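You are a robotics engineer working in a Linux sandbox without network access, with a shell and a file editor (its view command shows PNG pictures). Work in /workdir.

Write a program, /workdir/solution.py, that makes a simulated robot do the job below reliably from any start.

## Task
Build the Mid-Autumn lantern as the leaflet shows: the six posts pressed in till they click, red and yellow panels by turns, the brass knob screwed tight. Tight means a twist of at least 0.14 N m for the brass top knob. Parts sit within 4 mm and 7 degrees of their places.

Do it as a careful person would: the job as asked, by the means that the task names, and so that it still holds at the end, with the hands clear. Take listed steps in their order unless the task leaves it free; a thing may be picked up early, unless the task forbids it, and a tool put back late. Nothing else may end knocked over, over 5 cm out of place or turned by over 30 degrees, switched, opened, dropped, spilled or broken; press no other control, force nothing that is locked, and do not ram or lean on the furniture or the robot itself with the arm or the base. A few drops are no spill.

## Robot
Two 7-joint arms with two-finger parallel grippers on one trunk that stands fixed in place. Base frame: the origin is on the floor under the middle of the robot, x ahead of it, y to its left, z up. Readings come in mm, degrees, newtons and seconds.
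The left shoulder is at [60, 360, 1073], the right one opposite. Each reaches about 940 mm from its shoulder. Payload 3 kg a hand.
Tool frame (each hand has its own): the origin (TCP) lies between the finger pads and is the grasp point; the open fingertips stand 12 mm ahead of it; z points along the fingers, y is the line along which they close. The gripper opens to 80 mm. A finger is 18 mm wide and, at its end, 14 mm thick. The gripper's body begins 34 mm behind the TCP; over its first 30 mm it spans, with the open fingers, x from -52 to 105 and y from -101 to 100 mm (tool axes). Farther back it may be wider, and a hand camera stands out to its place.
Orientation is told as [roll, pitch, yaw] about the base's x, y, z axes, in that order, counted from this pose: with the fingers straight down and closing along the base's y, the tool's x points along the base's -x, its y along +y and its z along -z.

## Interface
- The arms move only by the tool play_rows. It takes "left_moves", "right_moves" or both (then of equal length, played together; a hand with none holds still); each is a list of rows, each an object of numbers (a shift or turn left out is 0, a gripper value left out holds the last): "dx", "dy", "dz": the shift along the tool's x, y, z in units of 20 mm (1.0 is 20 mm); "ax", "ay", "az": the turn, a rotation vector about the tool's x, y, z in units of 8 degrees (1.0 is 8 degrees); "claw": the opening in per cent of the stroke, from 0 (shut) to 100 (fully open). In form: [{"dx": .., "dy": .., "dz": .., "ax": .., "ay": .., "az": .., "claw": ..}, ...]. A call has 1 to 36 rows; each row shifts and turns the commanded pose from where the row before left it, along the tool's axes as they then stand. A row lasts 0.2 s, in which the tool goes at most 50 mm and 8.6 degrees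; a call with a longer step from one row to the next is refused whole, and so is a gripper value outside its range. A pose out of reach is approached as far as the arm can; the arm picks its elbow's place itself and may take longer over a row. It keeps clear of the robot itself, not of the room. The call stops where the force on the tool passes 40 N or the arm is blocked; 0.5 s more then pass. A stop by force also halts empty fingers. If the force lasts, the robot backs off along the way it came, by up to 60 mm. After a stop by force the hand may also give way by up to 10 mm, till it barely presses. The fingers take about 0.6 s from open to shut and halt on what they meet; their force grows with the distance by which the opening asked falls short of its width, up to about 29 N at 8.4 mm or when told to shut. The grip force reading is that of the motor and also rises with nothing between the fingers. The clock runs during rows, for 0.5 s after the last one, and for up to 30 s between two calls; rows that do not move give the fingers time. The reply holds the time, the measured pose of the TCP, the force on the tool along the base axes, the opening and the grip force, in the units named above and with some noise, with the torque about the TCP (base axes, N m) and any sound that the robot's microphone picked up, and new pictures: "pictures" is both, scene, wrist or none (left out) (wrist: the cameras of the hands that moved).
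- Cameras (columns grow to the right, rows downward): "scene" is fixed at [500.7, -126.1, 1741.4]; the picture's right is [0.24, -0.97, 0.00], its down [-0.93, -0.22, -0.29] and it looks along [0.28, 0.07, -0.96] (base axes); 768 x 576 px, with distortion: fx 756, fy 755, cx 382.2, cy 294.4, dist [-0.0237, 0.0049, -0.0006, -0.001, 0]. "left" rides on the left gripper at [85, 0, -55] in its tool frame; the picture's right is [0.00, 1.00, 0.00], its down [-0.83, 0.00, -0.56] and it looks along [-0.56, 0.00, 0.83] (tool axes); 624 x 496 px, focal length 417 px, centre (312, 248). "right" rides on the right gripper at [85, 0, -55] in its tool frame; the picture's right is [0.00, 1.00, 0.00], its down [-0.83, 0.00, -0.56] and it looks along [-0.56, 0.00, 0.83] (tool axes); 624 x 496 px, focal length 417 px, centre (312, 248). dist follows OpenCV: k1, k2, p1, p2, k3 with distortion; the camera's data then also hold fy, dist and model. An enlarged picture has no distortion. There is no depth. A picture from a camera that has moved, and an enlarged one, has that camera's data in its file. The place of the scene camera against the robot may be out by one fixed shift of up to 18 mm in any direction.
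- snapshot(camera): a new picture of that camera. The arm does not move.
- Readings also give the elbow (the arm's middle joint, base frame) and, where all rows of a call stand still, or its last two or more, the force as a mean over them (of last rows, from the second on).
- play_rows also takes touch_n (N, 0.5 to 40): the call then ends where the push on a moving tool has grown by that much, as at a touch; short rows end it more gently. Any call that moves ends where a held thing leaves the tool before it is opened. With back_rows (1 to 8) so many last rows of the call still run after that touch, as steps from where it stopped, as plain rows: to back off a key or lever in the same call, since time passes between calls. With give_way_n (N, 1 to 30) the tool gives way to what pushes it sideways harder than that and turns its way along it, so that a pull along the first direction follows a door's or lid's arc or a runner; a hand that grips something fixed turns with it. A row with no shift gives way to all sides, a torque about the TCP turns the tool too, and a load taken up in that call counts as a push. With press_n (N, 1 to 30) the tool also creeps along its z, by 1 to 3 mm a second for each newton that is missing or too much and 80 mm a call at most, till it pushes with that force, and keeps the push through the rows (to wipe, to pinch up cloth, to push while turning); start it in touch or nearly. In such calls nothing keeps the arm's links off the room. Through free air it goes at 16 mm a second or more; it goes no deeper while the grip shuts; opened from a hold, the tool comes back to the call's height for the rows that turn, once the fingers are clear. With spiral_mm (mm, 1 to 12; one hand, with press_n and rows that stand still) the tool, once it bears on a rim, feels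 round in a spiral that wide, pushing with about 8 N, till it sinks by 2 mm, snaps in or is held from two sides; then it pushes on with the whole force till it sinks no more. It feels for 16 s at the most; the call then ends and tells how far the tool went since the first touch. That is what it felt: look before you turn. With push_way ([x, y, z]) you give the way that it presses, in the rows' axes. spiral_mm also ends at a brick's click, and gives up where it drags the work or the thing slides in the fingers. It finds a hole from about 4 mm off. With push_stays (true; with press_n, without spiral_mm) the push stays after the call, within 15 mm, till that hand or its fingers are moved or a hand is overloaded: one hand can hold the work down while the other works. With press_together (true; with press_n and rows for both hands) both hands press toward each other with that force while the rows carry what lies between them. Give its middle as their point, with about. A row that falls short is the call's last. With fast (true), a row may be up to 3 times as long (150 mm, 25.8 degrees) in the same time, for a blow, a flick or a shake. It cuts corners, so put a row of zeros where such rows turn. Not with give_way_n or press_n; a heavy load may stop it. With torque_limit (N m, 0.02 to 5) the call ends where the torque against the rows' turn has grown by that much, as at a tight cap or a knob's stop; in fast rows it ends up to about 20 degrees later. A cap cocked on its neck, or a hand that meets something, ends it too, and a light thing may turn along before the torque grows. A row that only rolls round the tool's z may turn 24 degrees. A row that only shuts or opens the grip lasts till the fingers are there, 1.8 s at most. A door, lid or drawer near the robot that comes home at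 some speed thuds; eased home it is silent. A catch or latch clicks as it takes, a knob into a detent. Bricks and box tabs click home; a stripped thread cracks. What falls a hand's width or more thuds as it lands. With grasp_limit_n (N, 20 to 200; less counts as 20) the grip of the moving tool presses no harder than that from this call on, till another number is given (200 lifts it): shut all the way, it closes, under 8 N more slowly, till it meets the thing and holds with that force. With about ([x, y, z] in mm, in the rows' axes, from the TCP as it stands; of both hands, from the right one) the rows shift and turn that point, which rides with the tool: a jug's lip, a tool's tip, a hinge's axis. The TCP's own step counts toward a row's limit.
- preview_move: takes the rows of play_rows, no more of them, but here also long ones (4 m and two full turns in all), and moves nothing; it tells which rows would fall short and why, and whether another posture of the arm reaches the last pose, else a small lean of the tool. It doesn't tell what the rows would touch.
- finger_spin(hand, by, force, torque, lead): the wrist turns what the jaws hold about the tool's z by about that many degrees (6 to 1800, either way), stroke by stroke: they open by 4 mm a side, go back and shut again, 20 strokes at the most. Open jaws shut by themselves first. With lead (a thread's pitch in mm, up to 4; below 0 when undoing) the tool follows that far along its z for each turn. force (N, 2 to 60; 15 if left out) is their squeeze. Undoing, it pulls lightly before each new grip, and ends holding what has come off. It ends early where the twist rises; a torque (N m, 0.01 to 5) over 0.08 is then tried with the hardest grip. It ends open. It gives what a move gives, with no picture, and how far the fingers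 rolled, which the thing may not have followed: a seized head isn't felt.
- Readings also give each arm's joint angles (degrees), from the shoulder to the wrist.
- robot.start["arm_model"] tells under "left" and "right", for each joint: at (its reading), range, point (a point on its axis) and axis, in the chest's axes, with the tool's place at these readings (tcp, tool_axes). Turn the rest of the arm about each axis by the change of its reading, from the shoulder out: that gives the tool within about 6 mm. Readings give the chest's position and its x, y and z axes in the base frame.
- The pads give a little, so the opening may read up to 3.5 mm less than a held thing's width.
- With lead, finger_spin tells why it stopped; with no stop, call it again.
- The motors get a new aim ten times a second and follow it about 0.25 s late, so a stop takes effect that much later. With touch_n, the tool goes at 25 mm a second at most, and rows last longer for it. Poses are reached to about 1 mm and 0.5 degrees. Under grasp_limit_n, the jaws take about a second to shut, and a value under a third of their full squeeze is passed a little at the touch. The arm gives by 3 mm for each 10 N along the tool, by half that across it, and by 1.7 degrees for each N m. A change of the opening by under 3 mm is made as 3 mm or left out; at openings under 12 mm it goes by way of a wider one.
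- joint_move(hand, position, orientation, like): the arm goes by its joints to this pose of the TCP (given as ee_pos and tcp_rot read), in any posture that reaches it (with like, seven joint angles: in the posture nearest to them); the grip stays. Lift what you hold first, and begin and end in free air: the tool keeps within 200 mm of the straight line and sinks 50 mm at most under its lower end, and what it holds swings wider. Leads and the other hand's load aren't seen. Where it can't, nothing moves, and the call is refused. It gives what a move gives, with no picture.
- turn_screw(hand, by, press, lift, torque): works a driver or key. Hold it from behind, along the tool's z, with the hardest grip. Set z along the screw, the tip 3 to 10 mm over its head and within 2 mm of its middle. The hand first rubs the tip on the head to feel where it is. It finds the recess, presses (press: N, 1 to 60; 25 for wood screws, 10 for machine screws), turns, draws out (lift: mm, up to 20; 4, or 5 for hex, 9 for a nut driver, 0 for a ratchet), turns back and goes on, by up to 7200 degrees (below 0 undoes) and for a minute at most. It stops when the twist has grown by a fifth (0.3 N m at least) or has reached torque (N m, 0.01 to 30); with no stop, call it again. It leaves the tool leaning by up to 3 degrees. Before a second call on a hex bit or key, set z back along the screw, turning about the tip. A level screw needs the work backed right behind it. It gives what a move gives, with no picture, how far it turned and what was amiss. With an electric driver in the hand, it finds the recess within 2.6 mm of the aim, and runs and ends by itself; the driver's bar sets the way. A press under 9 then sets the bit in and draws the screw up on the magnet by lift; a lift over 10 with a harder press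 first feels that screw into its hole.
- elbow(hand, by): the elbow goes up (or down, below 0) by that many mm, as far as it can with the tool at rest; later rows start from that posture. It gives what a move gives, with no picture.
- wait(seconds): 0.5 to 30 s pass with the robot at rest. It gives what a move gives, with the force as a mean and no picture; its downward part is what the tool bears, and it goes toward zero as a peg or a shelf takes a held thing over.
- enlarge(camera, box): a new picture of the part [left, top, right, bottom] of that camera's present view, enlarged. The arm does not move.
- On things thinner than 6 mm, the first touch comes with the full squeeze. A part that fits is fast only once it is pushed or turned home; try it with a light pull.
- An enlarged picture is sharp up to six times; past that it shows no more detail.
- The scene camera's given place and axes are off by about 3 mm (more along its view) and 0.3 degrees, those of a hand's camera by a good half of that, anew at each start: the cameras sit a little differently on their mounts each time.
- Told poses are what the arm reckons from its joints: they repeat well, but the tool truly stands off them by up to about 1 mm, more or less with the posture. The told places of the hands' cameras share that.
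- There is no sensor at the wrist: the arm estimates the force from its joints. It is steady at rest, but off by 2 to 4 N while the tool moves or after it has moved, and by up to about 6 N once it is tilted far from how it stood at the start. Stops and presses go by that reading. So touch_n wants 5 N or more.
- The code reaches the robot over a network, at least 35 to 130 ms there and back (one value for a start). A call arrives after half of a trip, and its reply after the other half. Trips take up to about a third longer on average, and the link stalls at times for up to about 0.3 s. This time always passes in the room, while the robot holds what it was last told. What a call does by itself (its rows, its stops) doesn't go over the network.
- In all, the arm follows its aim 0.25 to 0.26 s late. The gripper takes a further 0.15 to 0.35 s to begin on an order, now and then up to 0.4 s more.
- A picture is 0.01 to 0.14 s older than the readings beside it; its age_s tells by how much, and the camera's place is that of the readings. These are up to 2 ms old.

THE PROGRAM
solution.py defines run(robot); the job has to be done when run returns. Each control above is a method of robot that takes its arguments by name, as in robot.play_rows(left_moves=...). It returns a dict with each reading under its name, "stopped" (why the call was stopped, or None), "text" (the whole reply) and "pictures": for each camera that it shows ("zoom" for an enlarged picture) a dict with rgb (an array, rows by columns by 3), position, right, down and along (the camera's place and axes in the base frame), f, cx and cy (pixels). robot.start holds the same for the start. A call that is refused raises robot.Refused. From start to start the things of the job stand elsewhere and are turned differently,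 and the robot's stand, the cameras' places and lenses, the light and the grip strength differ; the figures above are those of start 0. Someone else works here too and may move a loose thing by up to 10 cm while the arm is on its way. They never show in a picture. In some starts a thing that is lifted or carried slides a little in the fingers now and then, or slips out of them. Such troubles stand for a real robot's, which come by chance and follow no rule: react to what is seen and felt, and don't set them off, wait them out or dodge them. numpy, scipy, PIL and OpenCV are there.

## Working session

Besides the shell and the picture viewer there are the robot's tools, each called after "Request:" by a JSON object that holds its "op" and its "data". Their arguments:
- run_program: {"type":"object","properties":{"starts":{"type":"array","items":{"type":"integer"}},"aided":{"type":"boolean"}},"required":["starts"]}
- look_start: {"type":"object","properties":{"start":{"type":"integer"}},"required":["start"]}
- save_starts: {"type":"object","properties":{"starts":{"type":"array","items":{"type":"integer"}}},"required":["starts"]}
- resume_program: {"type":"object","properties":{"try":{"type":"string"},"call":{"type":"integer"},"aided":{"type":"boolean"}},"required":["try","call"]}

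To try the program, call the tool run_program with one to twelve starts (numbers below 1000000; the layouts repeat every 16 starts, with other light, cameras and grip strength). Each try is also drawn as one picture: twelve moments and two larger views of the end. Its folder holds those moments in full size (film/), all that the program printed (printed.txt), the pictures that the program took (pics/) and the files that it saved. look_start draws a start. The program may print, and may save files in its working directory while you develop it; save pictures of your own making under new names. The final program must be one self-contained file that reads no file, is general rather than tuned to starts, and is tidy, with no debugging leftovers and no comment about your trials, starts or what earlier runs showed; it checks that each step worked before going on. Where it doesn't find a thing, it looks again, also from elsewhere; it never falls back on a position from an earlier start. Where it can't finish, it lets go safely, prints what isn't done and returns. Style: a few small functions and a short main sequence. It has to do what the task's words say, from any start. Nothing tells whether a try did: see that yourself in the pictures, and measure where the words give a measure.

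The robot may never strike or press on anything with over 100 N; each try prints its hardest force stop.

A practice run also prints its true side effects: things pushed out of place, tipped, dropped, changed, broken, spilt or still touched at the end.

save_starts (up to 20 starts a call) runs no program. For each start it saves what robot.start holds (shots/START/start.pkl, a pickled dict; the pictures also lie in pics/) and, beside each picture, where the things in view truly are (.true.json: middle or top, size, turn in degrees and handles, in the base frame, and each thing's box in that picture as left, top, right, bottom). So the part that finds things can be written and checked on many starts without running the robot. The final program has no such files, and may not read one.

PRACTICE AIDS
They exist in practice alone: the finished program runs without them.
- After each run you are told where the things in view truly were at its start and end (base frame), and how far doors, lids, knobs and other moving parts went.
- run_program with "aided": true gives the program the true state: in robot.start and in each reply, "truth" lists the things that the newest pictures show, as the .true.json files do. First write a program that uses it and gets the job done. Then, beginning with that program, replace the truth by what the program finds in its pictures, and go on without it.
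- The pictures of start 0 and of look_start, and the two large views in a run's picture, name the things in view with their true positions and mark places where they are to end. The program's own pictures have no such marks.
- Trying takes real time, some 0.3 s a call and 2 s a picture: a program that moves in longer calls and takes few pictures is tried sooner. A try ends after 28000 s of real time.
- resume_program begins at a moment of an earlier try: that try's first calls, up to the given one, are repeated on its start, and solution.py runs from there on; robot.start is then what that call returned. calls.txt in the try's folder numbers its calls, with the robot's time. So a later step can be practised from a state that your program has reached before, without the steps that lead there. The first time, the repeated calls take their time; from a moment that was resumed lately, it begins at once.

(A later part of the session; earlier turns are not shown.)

```bash
cd /workdir && cat src/f_*.py src/g_*.py src/z_*.py
```

```text
# ---------------------------------------------------------------- picking up and putting down

class Hold(namedtuple("Hold", "x z yaw pitch width spare")):
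    """The pose of a hand on a thing, the width between the pads, and how much wider they open."""

    @property
    def matrix(self):
        return tool((self.x, 0, self.z, self.yaw, self.pitch))

    @property
    def hang(self):
        """How far the thing hangs below the hand on the way; the base is never lifted high."""
        return self.z if self.z < 150 else 0


# name: (turn after which it looks the same, holds). A lean lets the hand pass the rod, or reach farther.
HOLDS = {
    "candle": (15, [Hold(0, 79, 0, pitch, 16, 20) for pitch in (45, 55)]),
    "drum": (15, [Hold(0, 84, 0, pitch, 15, 20) for pitch in (45, 55)]),
    "base": (360, [Hold(0, 190, yaw, pitch, 4.7, 25) for pitch in (20, -20, 35, -35) for yaw in range(0, 360, 20)]),
    "post": (15, [Hold(0, 111, 0, pitch, 12, 14) for pitch in (0, 12, -12, 22, -22, 30, -30)]),
    "panel": (180, [Hold(9.5, 117.5, 0, 30, 3.2, 8), Hold(12, 117.5, 0, 25, 3.2, 8)]),
    "frame": (60, [Hold(34, 13.5, 0, 0, 6.2, 14)]),
    "roof": (15, [Hold(0, 43 + abs(pitch) / 10, 0, pitch, 25, 20) for pitch in (0, 12, -12, 22, -22)]),
    "knob": (15, [Hold(0, 16, 0, 0, 21, 16)]),
    "lying knob": (360, [Hold(0, 14.5 + abs(pitch) / 10, yaw + skew, pitch, 21 + abs(skew) / 5, 14)
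                         for yaw in (0, 180) for skew in (0, 15, -15, 30, -30) for pitch in (0, 20, -20, 40, -40)]),
}
Plan = namedtuple("Plan", "hand hold start end")


def clearance(pose, opening, cloud):
    """The least distance from the hand to the points and to the table."""
    boxes = hand_boxes(opening)
    local = apply(inv(tool(pose)), cloud[np.hypot(*(cloud[:, :2] - pose[:2]).T) < 220])[:, None]
    outside = np.maximum(boxes[:, 0] - local, local - boxes[:, 1])
    gaps = norm(np.maximum(outside, 0), axis=2) + np.minimum(outside.max(2), 0)
    up = tool(pose)[2, :3]
    lowest = pose[2] + np.minimum(boxes[6:, 0] * up, boxes[6:, 1] * up).sum(1).min()
    return min(gaps.min(initial=99), lowest - TABLE)


def ways(hand, hold, places, cloud):
    """The poses, with their merit, in which the hand has this hold on a thing at these places; the best first."""
    found = []
    for at in places:
        pose = hand.pose_of(at @ hold.matrix, afresh=True)
        ease = min(hand.ease(pose), hand.ease(at_height(pose, CLEAR + hold.hang)))
        if ease > 0:
            found.append((min(clearance(pose, hold.width + hold.spare, cloud), ease / 2, 10) + min(ease, 120) / 100, pose))
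    return sorted([way for way in found if way[0] > 1.5], key=lambda way: -way[0])


def plan(bench, name, goals, holds=None):
    """Chooses a hand, its hold, and its poses where the thing is and at one of the goals."""
    period, usual = HOLDS[kind(name)]
    turns = [place(yaw=turn) for turn in range(0, 360, period)]
    cloud, options = bench.cloud(name), []
    for hand, hold in itertools.product(bench.hands, holds or usual):
        starts = ways(hand, hold, [bench.where(name) @ turn for turn in turns], cloud)
        ends = ways(hand, hold, [goal @ turn for goal in goals for turn in turns], cloud) if starts else []
        if ends:
            cost = abs(hold.pitch) / 10 + hold.width / 2 + 1.5 * hand.resting() + 5 * (not hand.mount.any())
            merit = min(starts[0][0], ends[0][0]) - cost
            options.append((merit, hand, hold, starts, ends))
    for merit, hand, hold, *both in sorted(options, key=lambda option: -option[0])[:12]:
        poses = [next((pose for _, pose in found[:4] if bench.use(hand).reaches(pose, hold.hang)), None) for found in both]
        if all(pose is not None for pose in poses):
            print("plan", name, hand.side, tuple(hold), [round(f[0][0], 1) for f in both], *poses)
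            return Plan(hand, hold, *poses)
    raise NoWay("there is no way to carry it")


def check_grip(hand, hold):
    if not hold.width * 0.6 - 1 < hand.read("gripper_width") < hold.width + 4:
        raise Trouble("it is not between the fingers")


def pick(bench, name, route):
    """Looks at the thing from above, and grips it."""
    hand, hold, pose, _ = route
    bench.use(hand).travel(at_height(pose, CLEAR + 10))
    bench.note(name, tool(pose) @ inv(hold.matrix), bench.things[name][0])
    if kind(name) in EDGES:
        at, agree = measure(bench, hand, name)
        if agree < 0.35:
            raise Trouble("it is not where it was")
        pose = hand.pose_of(at @ hold.matrix)
    hand.grip(hold.width + hold.spare)
    hand.move(raised(pose, 32))
    if hand.lower(pose, 25) > 2.5:
        raise Trouble("the fingers met something on the way down")
    print("picked", name, hand.grip(0))
    check_grip(hand, hold)
    bench.things[name] = hand.side, inv(hold.matrix)


def let_go(bench, name, route, at, carrier=None):
    width = route.hand.read("gripper_width")
    route.hand.grip(width + 3.4, width + route.hold.spare)  # the first gap is too narrow to topple in
    bench.note(name, at, carrier)
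    route.hand.move(at_height(route.hand.pose, CLEAR + 10))


def set_down(bench, name, route):
    hand, hold, _, end = route
    check_grip(hand, hold)
    if hand.lower(raised(end, -0.5)) > 6:
        raise Trouble("it met something on the way down")
    let_go(bench, name, route, tool(end) @ inv(hold.matrix))


def carry(bench, name, route):
    """Takes a thing to another place on the table."""
    pick(bench, name, route)
    route.hand.travel(raised(route.end, 20), route.hold.hang + 20)
    set_down(bench, name, route)


def free_spots(cloud, room, wish):
    """Places along the table's front that are so far from all the points, the nearest to the wish first."""
    spots = grid(np.arange(wish[0], 800, 10), np.arange(-500, 450, 10), TABLE)
    spots = spots[KDTree(cloud[:, :2]).query(spots[:, :2])[0] > room]
    if not len(spots):
        raise NoWay("there is no free place")
    return spots[np.argsort(norm((spots[:, :2] - wish) * (4, 1), axis=1))]


# ---------------------------------------------------------------- making ready

FLIP = Hold(4, 16.5, 0, 46, 21, 14)
NOWHERE = np.zeros((0, 3))


def lay_aside(bench, name, room, wish, keep_clear=NOWHERE, yaws=range(150, 330, 30)):
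    """Takes a thing to a free place near the wished one."""
    spots = free_spots(np.vstack([bench.cloud(name), keep_clear]), room, wish)[:16:4]
    if "knob" in name:
        find_knob(bench)
        name = knob_name(bench)
    carry(bench, name, plan(bench, name, [place(*spot, yaw) for spot in spots for yaw in yaws]))


def low_way(start, site, cloud):
    """The bent line along which the base keeps farthest from the points."""
    rim = apply(start, np.linspace(ring(83, 0, 6), ring(83, 0, 6, 60), 8).reshape(-1, 3)) - start[:3, 3]
    bends = grid(range(-90, 91, 15), range(-90, 91, 15), 0)
    middles = (start[:3, 3] + site) / 2 + bends
    lines = np.hstack([np.linspace(start[:3, 3], middles, 12, axis=1), np.linspace(middles, site, 12, axis=1)])
    gaps = KDTree(cloud[:, :2]).query((lines[:, :, None] + rim)[..., :2])[0].min(2)
    best = np.argmin(np.exp(-gaps / 4).sum(1) + norm(bends, axis=1) / 1000)
    print("way", lines[best, 11], site, gaps[best].round())
    return lines[best]


def clear_site(bench):
    """Chooses where to build, within easy reach, and clears that place and the way to it."""
    cloud = bench.cloud("base", "frame", knob_name(bench))
    site = free_spots(cloud, 103, (635, -100))[0]
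    line = low_way(bench.where("base"), site, cloud)
    keep_clear = np.vstack([line, (line[:, None] + ring(90, 0, 40)).reshape(-1, 3)])
    if norm(line - bench.where("frame")[:3, 3], axis=1).min() < 180:
        lay_aside(bench, "frame", 90, (630, site[1] + 180), keep_clear)
    if norm(site - bench.where(knob_name(bench))[:3, 3]) < 250:
        aside = 45, (610, site[1] + 300), keep_clear
        try:
            lay_aside(bench, knob_name(bench), *aside)
        except NoWay:  # then one hand passes it to the other
            lay_aside(bench, knob_name(bench), 45, site[:2])
            lay_aside(bench, knob_name(bench), *aside)
    return line


def bring_base_near(bench):
    """Carries the base by its rod, just above the table, and turns it so that all its slots can be reached."""
    line = clear_site(bench)
    site, yaw = line[-1], heading(bench.where("base")[:, 0])
    turn = wrap(heading(site - bench.right.shoulder) + 15 - yaw, 60)
    hand, hold, _, end = route = plan(bench, "base", [place(*site, yaw + turn)])
    pick(bench, "base", route)
    start = raised(hand.pose, 15)
    hand.move(start, *(start + np.r_[spot - line[0], 0, 0] for spot in (line[11], site)), raised(end, 15), pace=20)
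    set_down(bench, "base", route)


def stand_knob(bench):
    """Takes the knob with the hand leaning one way, and sets it down with the hand leaning the other."""
    for last in (False, False, True):
        find_knob(bench)
        if "knob" in bench.things:
            return
        spot = bench.where("lying knob")[:3, 3]
        goals = [place(*spot + (0, 0, 3), yaw, 16) @ inv(LYING) for yaw in range(0, 360, 30)]
        try:
            route = plan(bench, "lying knob", goals, [FLIP])
            break
        except NoWay:
            if last:
                raise
            lay_aside(bench, "lying knob", 140, (610, spot[1]), yaws=[180])
    carry(bench, "lying knob", route)
    del bench.things["lying knob"]
    bench.note("knob", place(*spot))


# ---------------------------------------------------------------- the steps of the leaflet

# name: heights above its seat at which it first meets the lantern, and at which it is let go
ENTRIES = {"candle": (187, 25), "drum": (167, 5), "post": (12, 0), "panel": (12, -0.7),
           "frame": (67, 0), "roof": (53, 0), "knob": (11, 0)}
NUDGES = (0, 0), (0, 0), (0.8, 0), (-0.8, 0), (0, 0.7), (0, -0.7)


def steer(bench, hand, name, goal, entry):
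    """Brings the held thing just over its entry, steering by the measured pose. Gives the pose for the goal."""
    grasp = bench.things[name][1]
    pose = hand.pose_of(goal @ inv(grasp))
    pose[:3] += (goal - tool(pose) @ grasp)[:3, 3]
    hand.move(np.r_[pose[:2], hand.pose[2], pose[3:]])
    for height in (18, 12, 7, 2.5):
        if hand.lower(raised(pose, entry + height), 25 if height == 18 else 3) > 3:
            break
        error = (goal - bench.where(name))[:2, 3]
        print("   steer", height, error @ goal[:2, :2])
        pose[:2] += error * (1 if height == 18 else 0.7)
    return pose


def seat_part(bench, name, route, carrier, seat):
    """Lines the held thing up with its seat by eye and lowers it there by feel."""
    hand, hold, _, end = route
    entry, release = ENTRIES[kind(name)]
    for nudge in NUDGES:
        hand.move(at_height(end, max(875, end[2] - hold.z + entry + 25) + hold.z))
        check_grip(hand, hold)
        at, agree = measure(bench, hand, name)
        print("   in hand", (hold.matrix @ inv(hand.measured()) @ at)[:3, 3], agree)
        if agree > 0.5:
            bench.note(name, at, hand.side)
        at, agree = measure(bench, hand, carrier)
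        if agree > 0.5:
            bench.note(carrier, at, bench.things[carrier][0])
        pose = steer(bench, hand, name, bench.where(carrier) @ seat @ place(*nudge), entry)
        short = hand.lower(raised(pose, max(release, entry - 8)), 3)
        if short < 2 and name != 'knob':
            short = hand.lower(raised(pose, release), 5 if entry < 100 else 12)
        print("   short", short, hand.read("wrist_force"))
        if short < (10 if name == "knob" else 3):
            return
    raise Trouble("it does not go into its place")


def press_home(hand):
    hand.heard, depth = "", 0
    while "snap" not in hand.heard and depth < 32 and hand.read("wrist_force")[2] < 31:
        step = 4 if depth else 8
        hand.push(step)
        depth += step
    print("   pressed", depth, hand.read("wrist_force"), hand.heard)
    hand.push(hand.pose[2] - hand.measured()[2, 3])
    if "snap" not in hand.heard:
        raise Trouble("it did not click")


def install(bench, name, seat, carrier="base", finish=None):
    """Takes a part and sets it at its seat on the carrier."""
    route = plan(bench, name, [bench.where(carrier) @ seat @ place(z=ENTRIES[kind(name)][1])])
    seat = inv(bench.where(carrier)) @ tool(raised(route.end, -ENTRIES[kind(name)][1])) @ inv(route.hold.matrix)
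    pick(bench, name, route)
    route.hand.move(raised(route.hand.pose, 25), pace=15)
    route.hand.travel(at_height(route.end, CLEAR + route.hold.hang), route.hold.hang)
    seat_part(bench, name, route, carrier, seat)
    if finish:
        finish(route.hand)
    let_go(bench, name, route, bench.where(carrier) @ seat, carrier)
    at, agree = measure(bench, route.hand, carrier)
    if agree > 0.5:
        bench.note(carrier, at, bench.things[carrier][0])
    at, agree = measure(bench, route.hand, name)
    print("   sits", (inv(bench.where(name)) @ at)[:3, 3], agree)
    return route


def screw_tight(hand):
    for _ in range(3):
        hand.state = hand.robot.finger_spin(hand=hand.side, by=1800, force=15, torque=0.19, lead=1)
        print(hand.state["text"])
        hand.resync()
        if hand.state["stopped"]:
            break


# ---------------------------------------------------------------- the job

def steps(bench):
    yield find_all,
    yield calibrate, bench.left, "frame"
    yield install, "candle", place(z=17)
    yield install, "drum", place(z=37)
    yield bring_base_near,
    yield calibrate, bench.right, "base"
    for i, angle in enumerate(SIXTHS):
        yield install, f"post {i}", place(*polar(68, angle, 17)), "base", press_home
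    for i, angle in enumerate((30, 150, 270, 90, 210, 330)):
        yield install, f"panel {i}", place(*polar(58.9, angle, 17), angle + 90)
    yield install, "frame", place(z=137)
    yield install, "roof", place(z=151)
    yield stand_knob,
    yield install, "knob", place(z=42), "roof", screw_tight
```

```bash
cd /workdir && cat dev/hooks.py dev/x10.py dev/build.py dev/dry.py dev/dryall.sh dev/findall.py dev/load.py dev/views.py dev/pics.py; cat tmp/h1.py; ls runs; nproc
```

```text
import pickle, time
from PIL import Image
np.set_printoptions(precision=2, suppress=True, linewidth=200, legacy='1.25')
class Spy:
    """dev only: numbers the calls, logs them, keeps the pictures"""
    def __init__(s, robot, first=0): s.r, s.start, s.Refused, s.n = robot, robot.start, robot.Refused, first; s.log=open('log.txt','w'); globals()['SPY']=s
    def __getattr__(s, name):
        def call(**k):
            t=time.time(); r = getattr(s.r, name)(**k); s.n += 1
            h = 'left' if 'left_moves' in k or 'left' in (k.get('hand'), k.get('camera')) else 'right'
            opts = {a: b for a, b in k.items() if 'moves' not in a}
            if name in ('snapshot','enlarge'):
                for p in r['pictures'].values(): p['n']=s.n
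                line=str([a for a in r if a not in('pictures','text')])+str(r.get(h+'_ee_pos',''))
            elif name=='preview_move': line=r['text'][:150].replace('\n',' ')
            else: line = f"t{r['time']} {r[h+'_ee_pos']} {r[h+'_tcp_rot']} F{r[h+'_wrist_force']} w{r[h+'_gripper_width']} g{r[h+'_gripper_force']} q{r[h+'_joint angles']} {(r['stopped'] or '')[:110]} {r.get('heard','')}"
            if r.get('truth') and name in ('snapshot','enlarge'):
                with open('truth.txt','a') as f: f.write(f"{s.n} {r['truth']}\n")
            s.log.write(f"{s.n} {h[0]} {name} {len(k.get(h+'_moves',[]))} {opts} {line} [{time.time()-t:.1f}s]\n"); s.log.flush(); s.last=r
            return r
        return call
_View = View
class View(_View):
    def __init__(s, picture, white, mount):
        super().__init__(picture, white, mount); s.raw = picture['rgb']; s.n = picture.get('n',0)
        pickle.dump((dict(picture, rgb=cv2.imencode('.png',picture['rgb'])[1]), white, mount.copy()), open(f'v{s.n:04d}.pkl', 'wb'))
_fit = fit
def fit(views, model, at, *a, **k):
    out, agree = _fit(views, model, at, *a, **k)
    for v in views:
        im = v.raw.copy(); px, _, sc = outline(v, model, out)
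        for u in px[sc > 0]: cv2.circle(im, tuple(int(c) for c in np.clip(u,-99,9999) * 16), 20, (0, 255, 255), -1, cv2.LINE_AA, 4)
        cv2.putText(im, f'{v.n} {agree:.2f}', (5, 490), 0, 0.8, (255, 255, 255), 2)
        Image.fromarray(im).save(f'f{v.n:04d}.jpg', quality=88)
    SPY.log.write(f'   fit {[v.n for v in views]} {out[:3,3]} rpy{Rotation.from_matrix(out[:3,:3]).as_euler("xyz",degrees=True)} moved{out[:3,3]-at[:3,3]} agree {agree:.2f}\n')
    return out, agree
def dump(bench, name='bench'):
    pickle.dump(dict(n=SPY.n, bench={k:v for k,v in bench.__dict__.items() if k not in('left','right','hands')}, hands=[{k:v for k,v in h.__dict__.items() if k not in('robot','state')} for h in bench.hands]), open(name+'.pkl','wb'))
    print('dump', name, 'after call', SPY.n)
def restore(robot, d):
    bench = Bench(Spy(robot, d['n'])); bench.__dict__.update(d['bench'])
    for h, s in zip(bench.hands, d['hands']): h.__dict__.update(s)
    return bench
def recover(bench):
    for hand in bench.hands:
        hand.resync()
        for name in [n for n,(c,_) in bench.things.items() if c==hand.side]:
            if hand.read('gripper_width')>1.5: raise SystemExit('still holds '+name)
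            print('LOST',name,'at',hand.pose)
            if kind(name) in('post','panel'):
                hand.grip(80); p=hand.pose.copy(); hand.move(at_height(hand.pose,CLEAR+60))
                for dy in(-100,100): hand.travel([620,p[1]+dy,1085,0,10]); hand.snapshot()
                raise SystemExit('lost '+name)
            bench.note(name,place(*hand.pose[:2],TABLE))
        if hand.pose[2]<CLEAR:
            hand.grip(hand.read('gripper_width')+6); hand.move(at_height(hand.pose,CLEAR+10))
    views=bench.survey()
    for name in [n for n,(c,_) in bench.things.items() if c is None]:
        period,marks=MARKS['knob' if 'knob' in name else name]
        old=search(views,marks,period,around(bench.where(name),8)); new=search(views,marks,period,around(bench.where(name),150))
        d=norm(new[0][:2,3]-bench.where(name)[:2,3])
        print('   again',name,round(old[1],2),round(new[1],2),new[0][:2,3],round(d))
        if 'rack' in name or name=='base':
            if new[1]>old[1]+0.15 and new[1]>0.75: bench.note(name,new[0]); print('MOVED',name)
        else:
            if new[1]<0.75: raise SystemExit('not found '+name)
            bench.note(name,new[0])
def save(bench,i):
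    pickle.dump(dict(n=SPY.n, bench={k:v for k,v in bench.__dict__.items() if k not in('left','right','hands')}, hands=[{k:v for k,v in h.__dict__.items() if k not in('robot','state')} for h in bench.hands]), open(f's{i}.pkl','wb'))
def run(robot):
    import contextlib,sys,traceback
    bench=Bench(Spy(robot)); t0=time.time(); out=sys.stdout
    def say(*a): print(*a); print(*a,file=out)
    with open('full.txt','w',buffering=1) as f, contextlib.redirect_stdout(f):
      try:
        for i,(step,*args) in enumerate(steps(bench)):
            label=' '.join([step.__name__]+[a for a in args if isinstance(a,str)][:1])
            print('==',i,label,'call',SPY.n,'t',max(h.state['time'] for h in bench.hands),'real',round(time.time()-t0)); save(bench,i)
            for attempt in range(4):
                try:
                    if attempt: recover(bench)
                    if attempt and label=='install knob': stand_knob(bench)
                    step(bench,*args); break
                except Trouble as e: say('TROUBLE',label,str(e)[:100],'call',SPY.n)
            else: raise SystemExit('gave up')
        for h in bench.hands: h.rest()
        say('done')
      except SystemExit as e:
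        say('STOP',e)
        for c in ('scene','left','right'): SPY.snapshot(camera=c)
      except Exception: say(traceback.format_exc()[-600:])
# build.py [main file] : concatenates src/[a-y]_*.py (+ dev hooks and an experiment's main) into solution.py
import sys,glob
text=''.join(open(f).read() for f in sorted(glob.glob('/workdir/src/[a-y]_*.py')))
for f in sys.argv[1:]: text+='\n'+open(f).read()
open('/workdir/solution.py','w').write(text); compile(text,'solution.py','exec'); print(text.count('\n'),'lines')
# dry.py [layouts] : runs the whole job without a simulator: planning, reach and clearance along every row
exec(open('/workdir/dev/load.py').read()); exec(open('/workdir/src/z_main.py').read())
import time,io,contextlib,traceback
LAY=pickle.load(open('/workdir/tmp/layouts.pkl','rb'))
class Dry:
    class Refused(Exception): pass
    def __init__(s):
        s.start=dict(FakeRobot.start); s.st=dict(s.start,stopped=None,heard='snap',text='',left_wrist_force=[0,0,0],right_wrist_force=[0,0,0])
        s.M={h:tool([480,y,1080,0,0]) for h,y in(('left',450),('right',-450))}; s.rows=0; s.calls=0; s.worst=(99,); s.ease=(999,); s.target=()
    def preview_move(s,**k): return dict(text='')
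    def finger_spin(s,**k): return dict(s.st,stopped='tight')
    def play_rows(s,**k):
        h='left' if 'left_moves' in k else 'right'; hand=getattr(s.bench,h); s.calls+=1
        held=[n for n,(c,_) in s.bench.things.items() if c==h]
        cloud=s.bench.cloud(*held,*s.target) if s.bench.things else np.zeros((0,3))
        for r in k[h+'_moves']:
            s.rows+=1; g=lambda *n:np.array([r.get(a,0) for a in n]); D=np.eye(4); D[:3,3]=g('dx','dy','dz')*20; D[:3,:3]=Rotation.from_rotvec(g('ax','ay','az')*8,degrees=True).as_matrix()
            s.M[h]=s.M[h]@D
            if 'claw' in r: s.st[h+'_gripper_width']=r['claw']*.8 or s.width
            if 'dx' in r:
                p=hand.pose_of(s.M[h],True); s.ease=min(s.ease,(round(hand.ease(p)),tuple(p.round())))
                if p[2]<1010: s.worst=min(s.worst,(round(clearance(p,s.st[h+'_gripper_width'],cloud),1),tuple(p.round())))
        M=s.M[h]@np.diag([-1,1,-1,1]); s.st[h+'_ee_pos']=M[:3,3].copy(); s.st[h+'_tcp_rot']=rpy(M)
        return dict(s.st)
_plan=plan
def plan(bench,name,*a,**k):
    r=_plan(bench,name,*a,**k); R.width=r.hold.width; R.target=(name,); return r
def measure(bench,hand,name): return bench.where(name),1.0
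def find_all(bench): bench.things,bench.fence=dict(LAY[S][0]),LAY[S][1]
Hand.close_up=lambda *a,**k:None
_search=search
def find_knob(bench): pass
def fit(views,model,at,play,window=4,mount=None):
    if mount is not None: mount[:]=0.01
    return at,1.0
verbose='-v' in sys.argv
for S in [int(a) for a in sys.argv[1:] if a!='-v'] or range(16):
    R=Dry(); bench=R.bench=Bench(R); t=time.time(); out=[]
    for step,*args in steps(bench):
        buf=io.StringIO(); R.worst=(99,); R.ease=(999,); label=step.__name__+' '+' '.join(a for a in args if isinstance(a,str))
        try:
            with contextlib.redirect_stdout(buf): step(bench,*args)
        except Trouble as e:
            print(S,'TROUBLE',label,e,'\n'+buf.getvalue()); break
        plans=[l for l in buf.getvalue().splitlines() if l.startswith(('plan','way'))]
        if verbose: print(label,'clear',R.worst[0],'ease',R.ease[0],*plans,sep='  ')
        elif R.worst[0]<2.7 or R.ease[0]<8: print('  ',S,label,'clear',R.worst[0],np.array(R.worst[1:]),'ease',R.ease[0],np.array(R.ease[1:]))
        out+=[l.split(' (')[0].split()[-1][0] for l in plans if l[0]=='p']
    print(S,'base',bench.where('base')[:2,3],''.join(out),'rows',R.rows,'calls',R.calls,round(time.time()-t),'s',flush=True)
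cd /workdir; export OMP_NUM_THREADS=1 OPENBLAS_NUM_THREADS=1
timeout 550 python dev/dry.py 0 1 2 3 4 5 6 7 > tmp/dry_a.txt 2>&1 &
timeout 550 python dev/dry.py 8 9 10 11 12 13 14 15 > tmp/dry_b.txt 2>&1; wait; cat tmp/dry_a.txt tmp/dry_b.txt | cut -c1-220
exec(open('/workdir/dev/load.py').read())
import time
out={}
for s in range(16):
    b=Bench(FakeRobot()); vs=surv_views(s); b.survey=lambda: vs
    import io,contextlib
    buf=io.StringIO(); t=time.time()
    with contextlib.redirect_stdout(buf): find_all(b)
    T=truth(s)
    errs={k:norm(b.where(k)[:2,3]-T[k][0]['centre'][:2]).round(1) for k in('base','frame','roof','drum','candle')}
    errs['posts']=max(min(norm(b.where(f'post {i}')[:2,3]-t['centre'][:2]) for i in range(6)) for t in T['post']).round(1)
    errs['red']=max(min(norm(b.where(f'panel {i}')[:2,3]-t['centre'][:2]) for i in range(3)) for t in T['red']).round(1)
    sc=[round(float(l.split()[-1]),2) for l in buf.getvalue().splitlines()]
    print(s,{k:float(v) for k,v in errs.items()},sc,b.where('lying knob')[:2,3],round(time.time()-t,1))
    k=b.where('lying knob'); best=None
    for v in vs:
        at,score=search([v],MARKS['lying knob'][1],360,[(c-15,c+15) for c in k[:2,3]])
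        if best is None or score>best[1]: best=at,score
    print('    knob',best[0][:2,3],heading(best[0][:,0]).round(),best[1].round(2))
    b.note('lying knob',best[0])
    out[s]=(b.things,b.fence)
pickle.dump(out,open('/workdir/tmp/layouts.pkl','wb'))
import glob,sys
sys.path.insert(0,'/workdir/dev')
from data import *
from PIL import Image
for f in sorted(glob.glob('/workdir/src/[a-y]_*.py')): exec(compile(open(f).read(),f,'exec'))
def dots(view,rgb,P,col=(0,255,255),r=1):
    for u in view.pixels(np.array(P,float)): cv2.circle(rgb,tuple(int(a) for a in np.clip(u,-99,9999)*16),int(r*16),col,-1,cv2.LINE_AA,4)
def sheet(ims,name,cols=3,sc=.8):
    ims=[cv2.resize(i,(int(624*sc),int(496*sc)),interpolation=cv2.INTER_AREA) for i in ims]
    while len(ims)%cols: ims.append(ims[0]*0)
    Image.fromarray(np.vstack([np.hstack(ims[i:i+cols]) for i in range(0,len(ims),cols)])).save(name)
def view(run,n,mount=None):
    p,w,m=pickle.load(open(glob.glob(f'/workdir/runs/{run}*/v{n:04d}.pkl')[0],'rb')); p['rgb']=cv2.imdecode(p['rgb'],1)
    v=View(p,w,m if mount is None else mount); v.raw=p['rgb']; return v
def overlay(v,model,M):
    im=v.raw.copy(); px,n,s=outline(v,model,M)
    for u in px[s>0]: cv2.circle(im,tuple(int(a) for a in np.clip(u,-99,9999)*16),20,(0,255,255),-1,cv2.LINE_AA,4)
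    return im
def rpy(M): return Rotation.from_matrix(M[:3,:3]).as_euler('xyz',degrees=True)
np.set_printoptions(precision=2, suppress=True, linewidth=200, legacy='1.25')
def surv_views(s):
    sv=survey(s); w={}
    out=[]
    for i,(h,p) in enumerate(sv):
        k=i//2; w.setdefault(k,table_colour(p)); v=View(p,w[k],np.zeros(6)); v.raw=p['rgb']; out.append(v)
    return out
class FakeRobot:
    start={f'{s}_{k}':v for s,y in(('left',450),('right',-450)) for k,v in(('ee_pos',[480,y,1080]),('tcp_rot',[0,0,0]),('gripper_width',80))}

import re
def handstate(run,n):
    last=None
    for l in open(glob.glob(f'/workdir/runs/{run}*/log.txt')[0]):
        m=re.match(r'(\d+) (\w) play_rows.* t[\d.]+ (\[.*?\]) (\[.*?\]).* w([\d.]+)',l)
        if m and int(m[1])<n: last=tool([*eval(m[3]),*eval(m[4])[::-1]]),float(m[5])
    return last
def fingers_at(H,w): return apply(H, np.vstack([grid(*np.linspace(low, high, 5).T) for low, high in hand_boxes(w)[:6]]))
# views.py run cols scale n1 n2 ... : montage of saved views (fit overlay if any)
exec(open('/workdir/dev/load.py').read())
import os
run=sys.argv[1]; ims=[]
for n in map(int,sys.argv[4:]):
    f=glob.glob(f'/workdir/runs/{run}*/f{n:04d}.jpg')
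    im=np.array(Image.open(f[0])) if f else view(run,n).raw.copy()
    if not f: cv2.putText(im,str(n),(5,490),0,.8,(255,255,255),2)
    ims.append(im)
sheet(ims,'/workdir/tmp/m.png',int(sys.argv[2]),float(sys.argv[3]))
exec(open('/workdir/dev/load.py').read())
def f(run,n):
    g=glob.glob(f'runs/{run}/f{n:04d}.jpg')
    return np.array(Image.open(g[0])) if g else view(run,n).raw
a=sys.argv[3:]
sheet([f(x.split(':')[0].replace('_','_start'),int(x.split(':')[1])) for x in a],'tmp/m.png',int(sys.argv[1]),float(sys.argv[2]))
exec(open('/workdir/dev/load.py').read())
def cases(kindname):
    for d in sorted(glob.glob('/workdir/runs/026_start*')):
        run=d.split('/')[-1]; full=open(d+'/full.txt').read().splitlines(); log=open(d+'/log.txt').read().splitlines()
        for i,l in enumerate(full):
            m=re.match(r'== \d+ install '+kindname+r'.* call (\d+)',l)
            if not m: continue
            pl=next((x for x in full[i+1:i+3] if x.startswith('plan')),None)
            if not pl: continue
            hold=Hold(*eval(re.search(r'\(.*?\)',pl)[0])); ns=[int(x.split()[0]) for x in log if ' enlarge' in x[:16] and int(x.split()[0])>int(m[1])]
            if len(ns)<2: continue
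            H,w=handstate(run,ns[1])
            if w<hold.width+3: yield run,ns[1],H,w,hold
def held(run,n,H,w,hold,model,play=IN_HAND,slides=(0,)):
    v=view(run,n); best=None
    for s in slides:
        at=H@inv(hold.matrix)@place(z=-s); m=unhidden(model,at,v.eye,fingers_at(H,w)); m=m[outline(v,m,at)[2]>0]
        if len(m)<15: continue
        out,ag=fit([v],m,shifted(v,m,at,6),play,3)
        if best is None or ag>best[1]: best=out,ag,m
    out,ag,m=best
    return (hold.matrix@inv(H)@out),ag,overlay(v,m,out)
002_start0
003_start0
004_start0
005_start0
006_start0
007_start0
007_start1
007_start2
007_start3
007_start4
007_start5
007_start6
007_start7
008_start0
009_start0
010_start0
011_start0
012_start0
013_start0
014_start0
015_start0
016_start0
017_start0
018_start0
019_start0
020_start0
021_start0
022_start0
023_start10
023_start11
023_start12
023_start13
023_start14
023_start15
023_start8
023_start9
024_start14
025_start17
025_start19
025_start21
025_start26
026_start32
026_start34
026_start36
026_start38
026_start39
026_start40
026_start41
026_start43
026_start44
026_start45
026_start46
026_start47
027_start39
028_start39
029_start39
030_start39
2
```

```bash
cd /workdir && ls runs/026* | head -50; ls runs/030* | head -40; ls shots; ls tmp | head -100; tail -80 solution.py
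```

```text
runs/026_start32:
calls.txt
f0016.jpg
f0018.jpg
f0020.jpg
f0022.jpg
f0026.jpg
f0034.jpg
f0035.jpg
f0045.jpg
f0046.jpg
f0051.jpg
f0061.jpg
f0062.jpg
f0072.jpg
f0073.jpg
f0077.jpg
f0107.jpg
f0122.jpg
f0124.jpg
f0126.jpg
f0128.jpg
f0133.jpg
f0142.jpg
f0143.jpg
f0156.jpg
f0157.jpg
f0162.jpg
f0170.jpg
f0171.jpg
f0186.jpg
f0187.jpg
f0191.jpg
f0199.jpg
f0200.jpg
f0214.jpg
f0215.jpg
f0219.jpg
f0227.jpg
f0228.jpg
f0241.jpg
f0242.jpg
f0246.jpg
f0254.jpg
f0255.jpg
f0270.jpg
f0271.jpg
f0275.jpg
film
film.png
calls.txt
film
film.png
log.txt
pics
printed.txt
solution.py
truth.txt
0
1
10
11
12
13
14
15
2
3
4
5
6
7
8
9
a.py
calL.npy
calR.npy
col.py
dry_a.txt
dry_b.txt
h1.py
h2.py
k1.py
k2.py
layouts.pkl
m.png
m1.png
m1.py
m2.png
m2.py
m3.png
m3.py
s0.png
s1.png
sheet.py
sheet0.png
sheet1.png
sheet2.png
sheet3.png
t1.py
t2.py
t3.py
t4.py
t5.py
t6.py
t7.py
    route.hand.travel(at_height(route.end, CLEAR + route.hold.hang), route.hold.hang)
    seat_part(bench, name, route, carrier, seat)
    if finish:
        finish(route.hand)
    let_go(bench, name, route, bench.where(carrier) @ seat, carrier)
    at, agree = measure(bench, route.hand, carrier)
    if agree > 0.5:
        bench.note(carrier, at, bench.things[carrier][0])
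    at, agree = measure(bench, route.hand, name)
    print("   sits", (inv(bench.where(name)) @ at)[:3, 3], agree)
    return route


def screw_tight(hand):
    for _ in range(3):
        hand.state = hand.robot.finger_spin(hand=hand.side, by=1800, force=15, torque=0.19, lead=1)
        print(hand.state["text"])
        hand.resync()
        if hand.state["stopped"]:
            break

import pickle, time
from PIL import Image
np.set_printoptions(precision=2, suppress=True, linewidth=200, legacy='1.25')
class Spy:
    """dev only: numbers the calls, logs them, keeps the pictures"""
    def __init__(s, robot, first=0): s.r, s.start, s.Refused, s.n = robot, robot.start, robot.Refused, first; s.log=open('log.txt','w'); globals()['SPY']=s
    def __getattr__(s, name):
        def call(**k):
            t=time.time(); r = getattr(s.r, name)(**k); s.n += 1
            h = 'left' if 'left_moves' in k or 'left' in (k.get('hand'), k.get('camera')) else 'right'
            opts = {a: b for a, b in k.items() if 'moves' not in a}
            if name in ('snapshot','enlarge'):
                for p in r['pictures'].values(): p['n']=s.n
                line=str([a for a in r if a not in('pictures','text')])+str(r.get(h+'_ee_pos',''))
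            elif name=='preview_move': line=r['text'][:150].replace('\n',' ')
            else: line = f"t{r['time']} {r[h+'_ee_pos']} {r[h+'_tcp_rot']} F{r[h+'_wrist_force']} w{r[h+'_gripper_width']} g{r[h+'_gripper_force']} q{r[h+'_joint angles']} {(r['stopped'] or '')[:110]} {r.get('heard','')}"
            if r.get('truth') and name in ('snapshot','enlarge'):
                with open('truth.txt','a') as f: f.write(f"{s.n} {r['truth']}\n")
            s.log.write(f"{s.n} {h[0]} {name} {len(k.get(h+'_moves',[]))} {opts} {line} [{time.time()-t:.1f}s]\n"); s.log.flush(); s.last=r
            return r
        return call
_View = View
class View(_View):
    def __init__(s, picture, white, mount):
        super().__init__(picture, white, mount); s.raw = picture['rgb']; s.n = picture.get('n',0)
        pickle.dump((dict(picture, rgb=cv2.imencode('.png',picture['rgb'])[1]), white, mount.copy()), open(f'v{s.n:04d}.pkl', 'wb'))
_fit = fit
def fit(views, model, at, *a, **k):
    out, agree = _fit(views, model, at, *a, **k)
    for v in views:
        im = v.raw.copy(); px, _, sc = outline(v, model, out)
        for u in px[sc > 0]: cv2.circle(im, tuple(int(c) for c in np.clip(u,-99,9999) * 16), 20, (0, 255, 255), -1, cv2.LINE_AA, 4)
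        cv2.putText(im, f'{v.n} {agree:.2f}', (5, 490), 0, 0.8, (255, 255, 255), 2)
        Image.fromarray(im).save(f'f{v.n:04d}.jpg', quality=88)
    SPY.log.write(f'   fit {[v.n for v in views]} {out[:3,3]} rpy{Rotation.from_matrix(out[:3,:3]).as_euler("xyz",degrees=True)} moved{out[:3,3]-at[:3,3]} agree {agree:.2f}\n')
    return out, agree
def dump(bench, name='bench'):
    pickle.dump(dict(n=SPY.n, bench={k:v for k,v in bench.__dict__.items() if k not in('left','right','hands')}, hands=[{k:v for k,v in h.__dict__.items() if k not in('robot','state')} for h in bench.hands]), open(name+'.pkl','wb'))
    print('dump', name, 'after call', SPY.n)
def restore(robot, d):
    bench = Bench(Spy(robot, d['n'])); bench.__dict__.update(d['bench'])
    for h, s in zip(bench.hands, d['hands']): h.__dict__.update(s)
    return bench

def base(robot):
    r=robot.snapshot(camera='left')
    t={t['name'][-4:]:t for t in r['truth']}
    return t['base']['centre'][:2],t['base']['yaw'],t['knob']['yaw'],wrap(t['knob']['yaw']-t['base']['yaw'])
def run(robot):
    robot=Spy(robot,655); h=Hand(robot,'left')
    h.play([{'az':3}]*3+[{}]); h.grip(29); print(base(robot))
    for mm in (0,0,0,0,0,0,0,2,2,2,4,4,4,6,6,6,8,8,8,11,11):
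        h.grip(0)
        if mm: h.play([{'dz':mm/40},{'dz':mm/40},{}])
        f0,t0=h.read('wrist_force')[2],h.read('wrist_torque')[2]
        h.play([{'az':1}]*3); f1,t1,z=h.read('wrist_force')[2],h.read('wrist_torque')[2],h.read('ee_pos')[2]
        h.grip(29); f2,t2=h.read('wrist_force')[2],h.read('wrist_torque')[2]
        print(mm,'F %.1f %.1f'%(f0-f2,f1-f2),'T before %.2f opened %.2f'%(t1-t0,t1-t2),z,base(robot),h.heard)
        h.play([{'dz':-mm/20},{'az':-3},{}])
```

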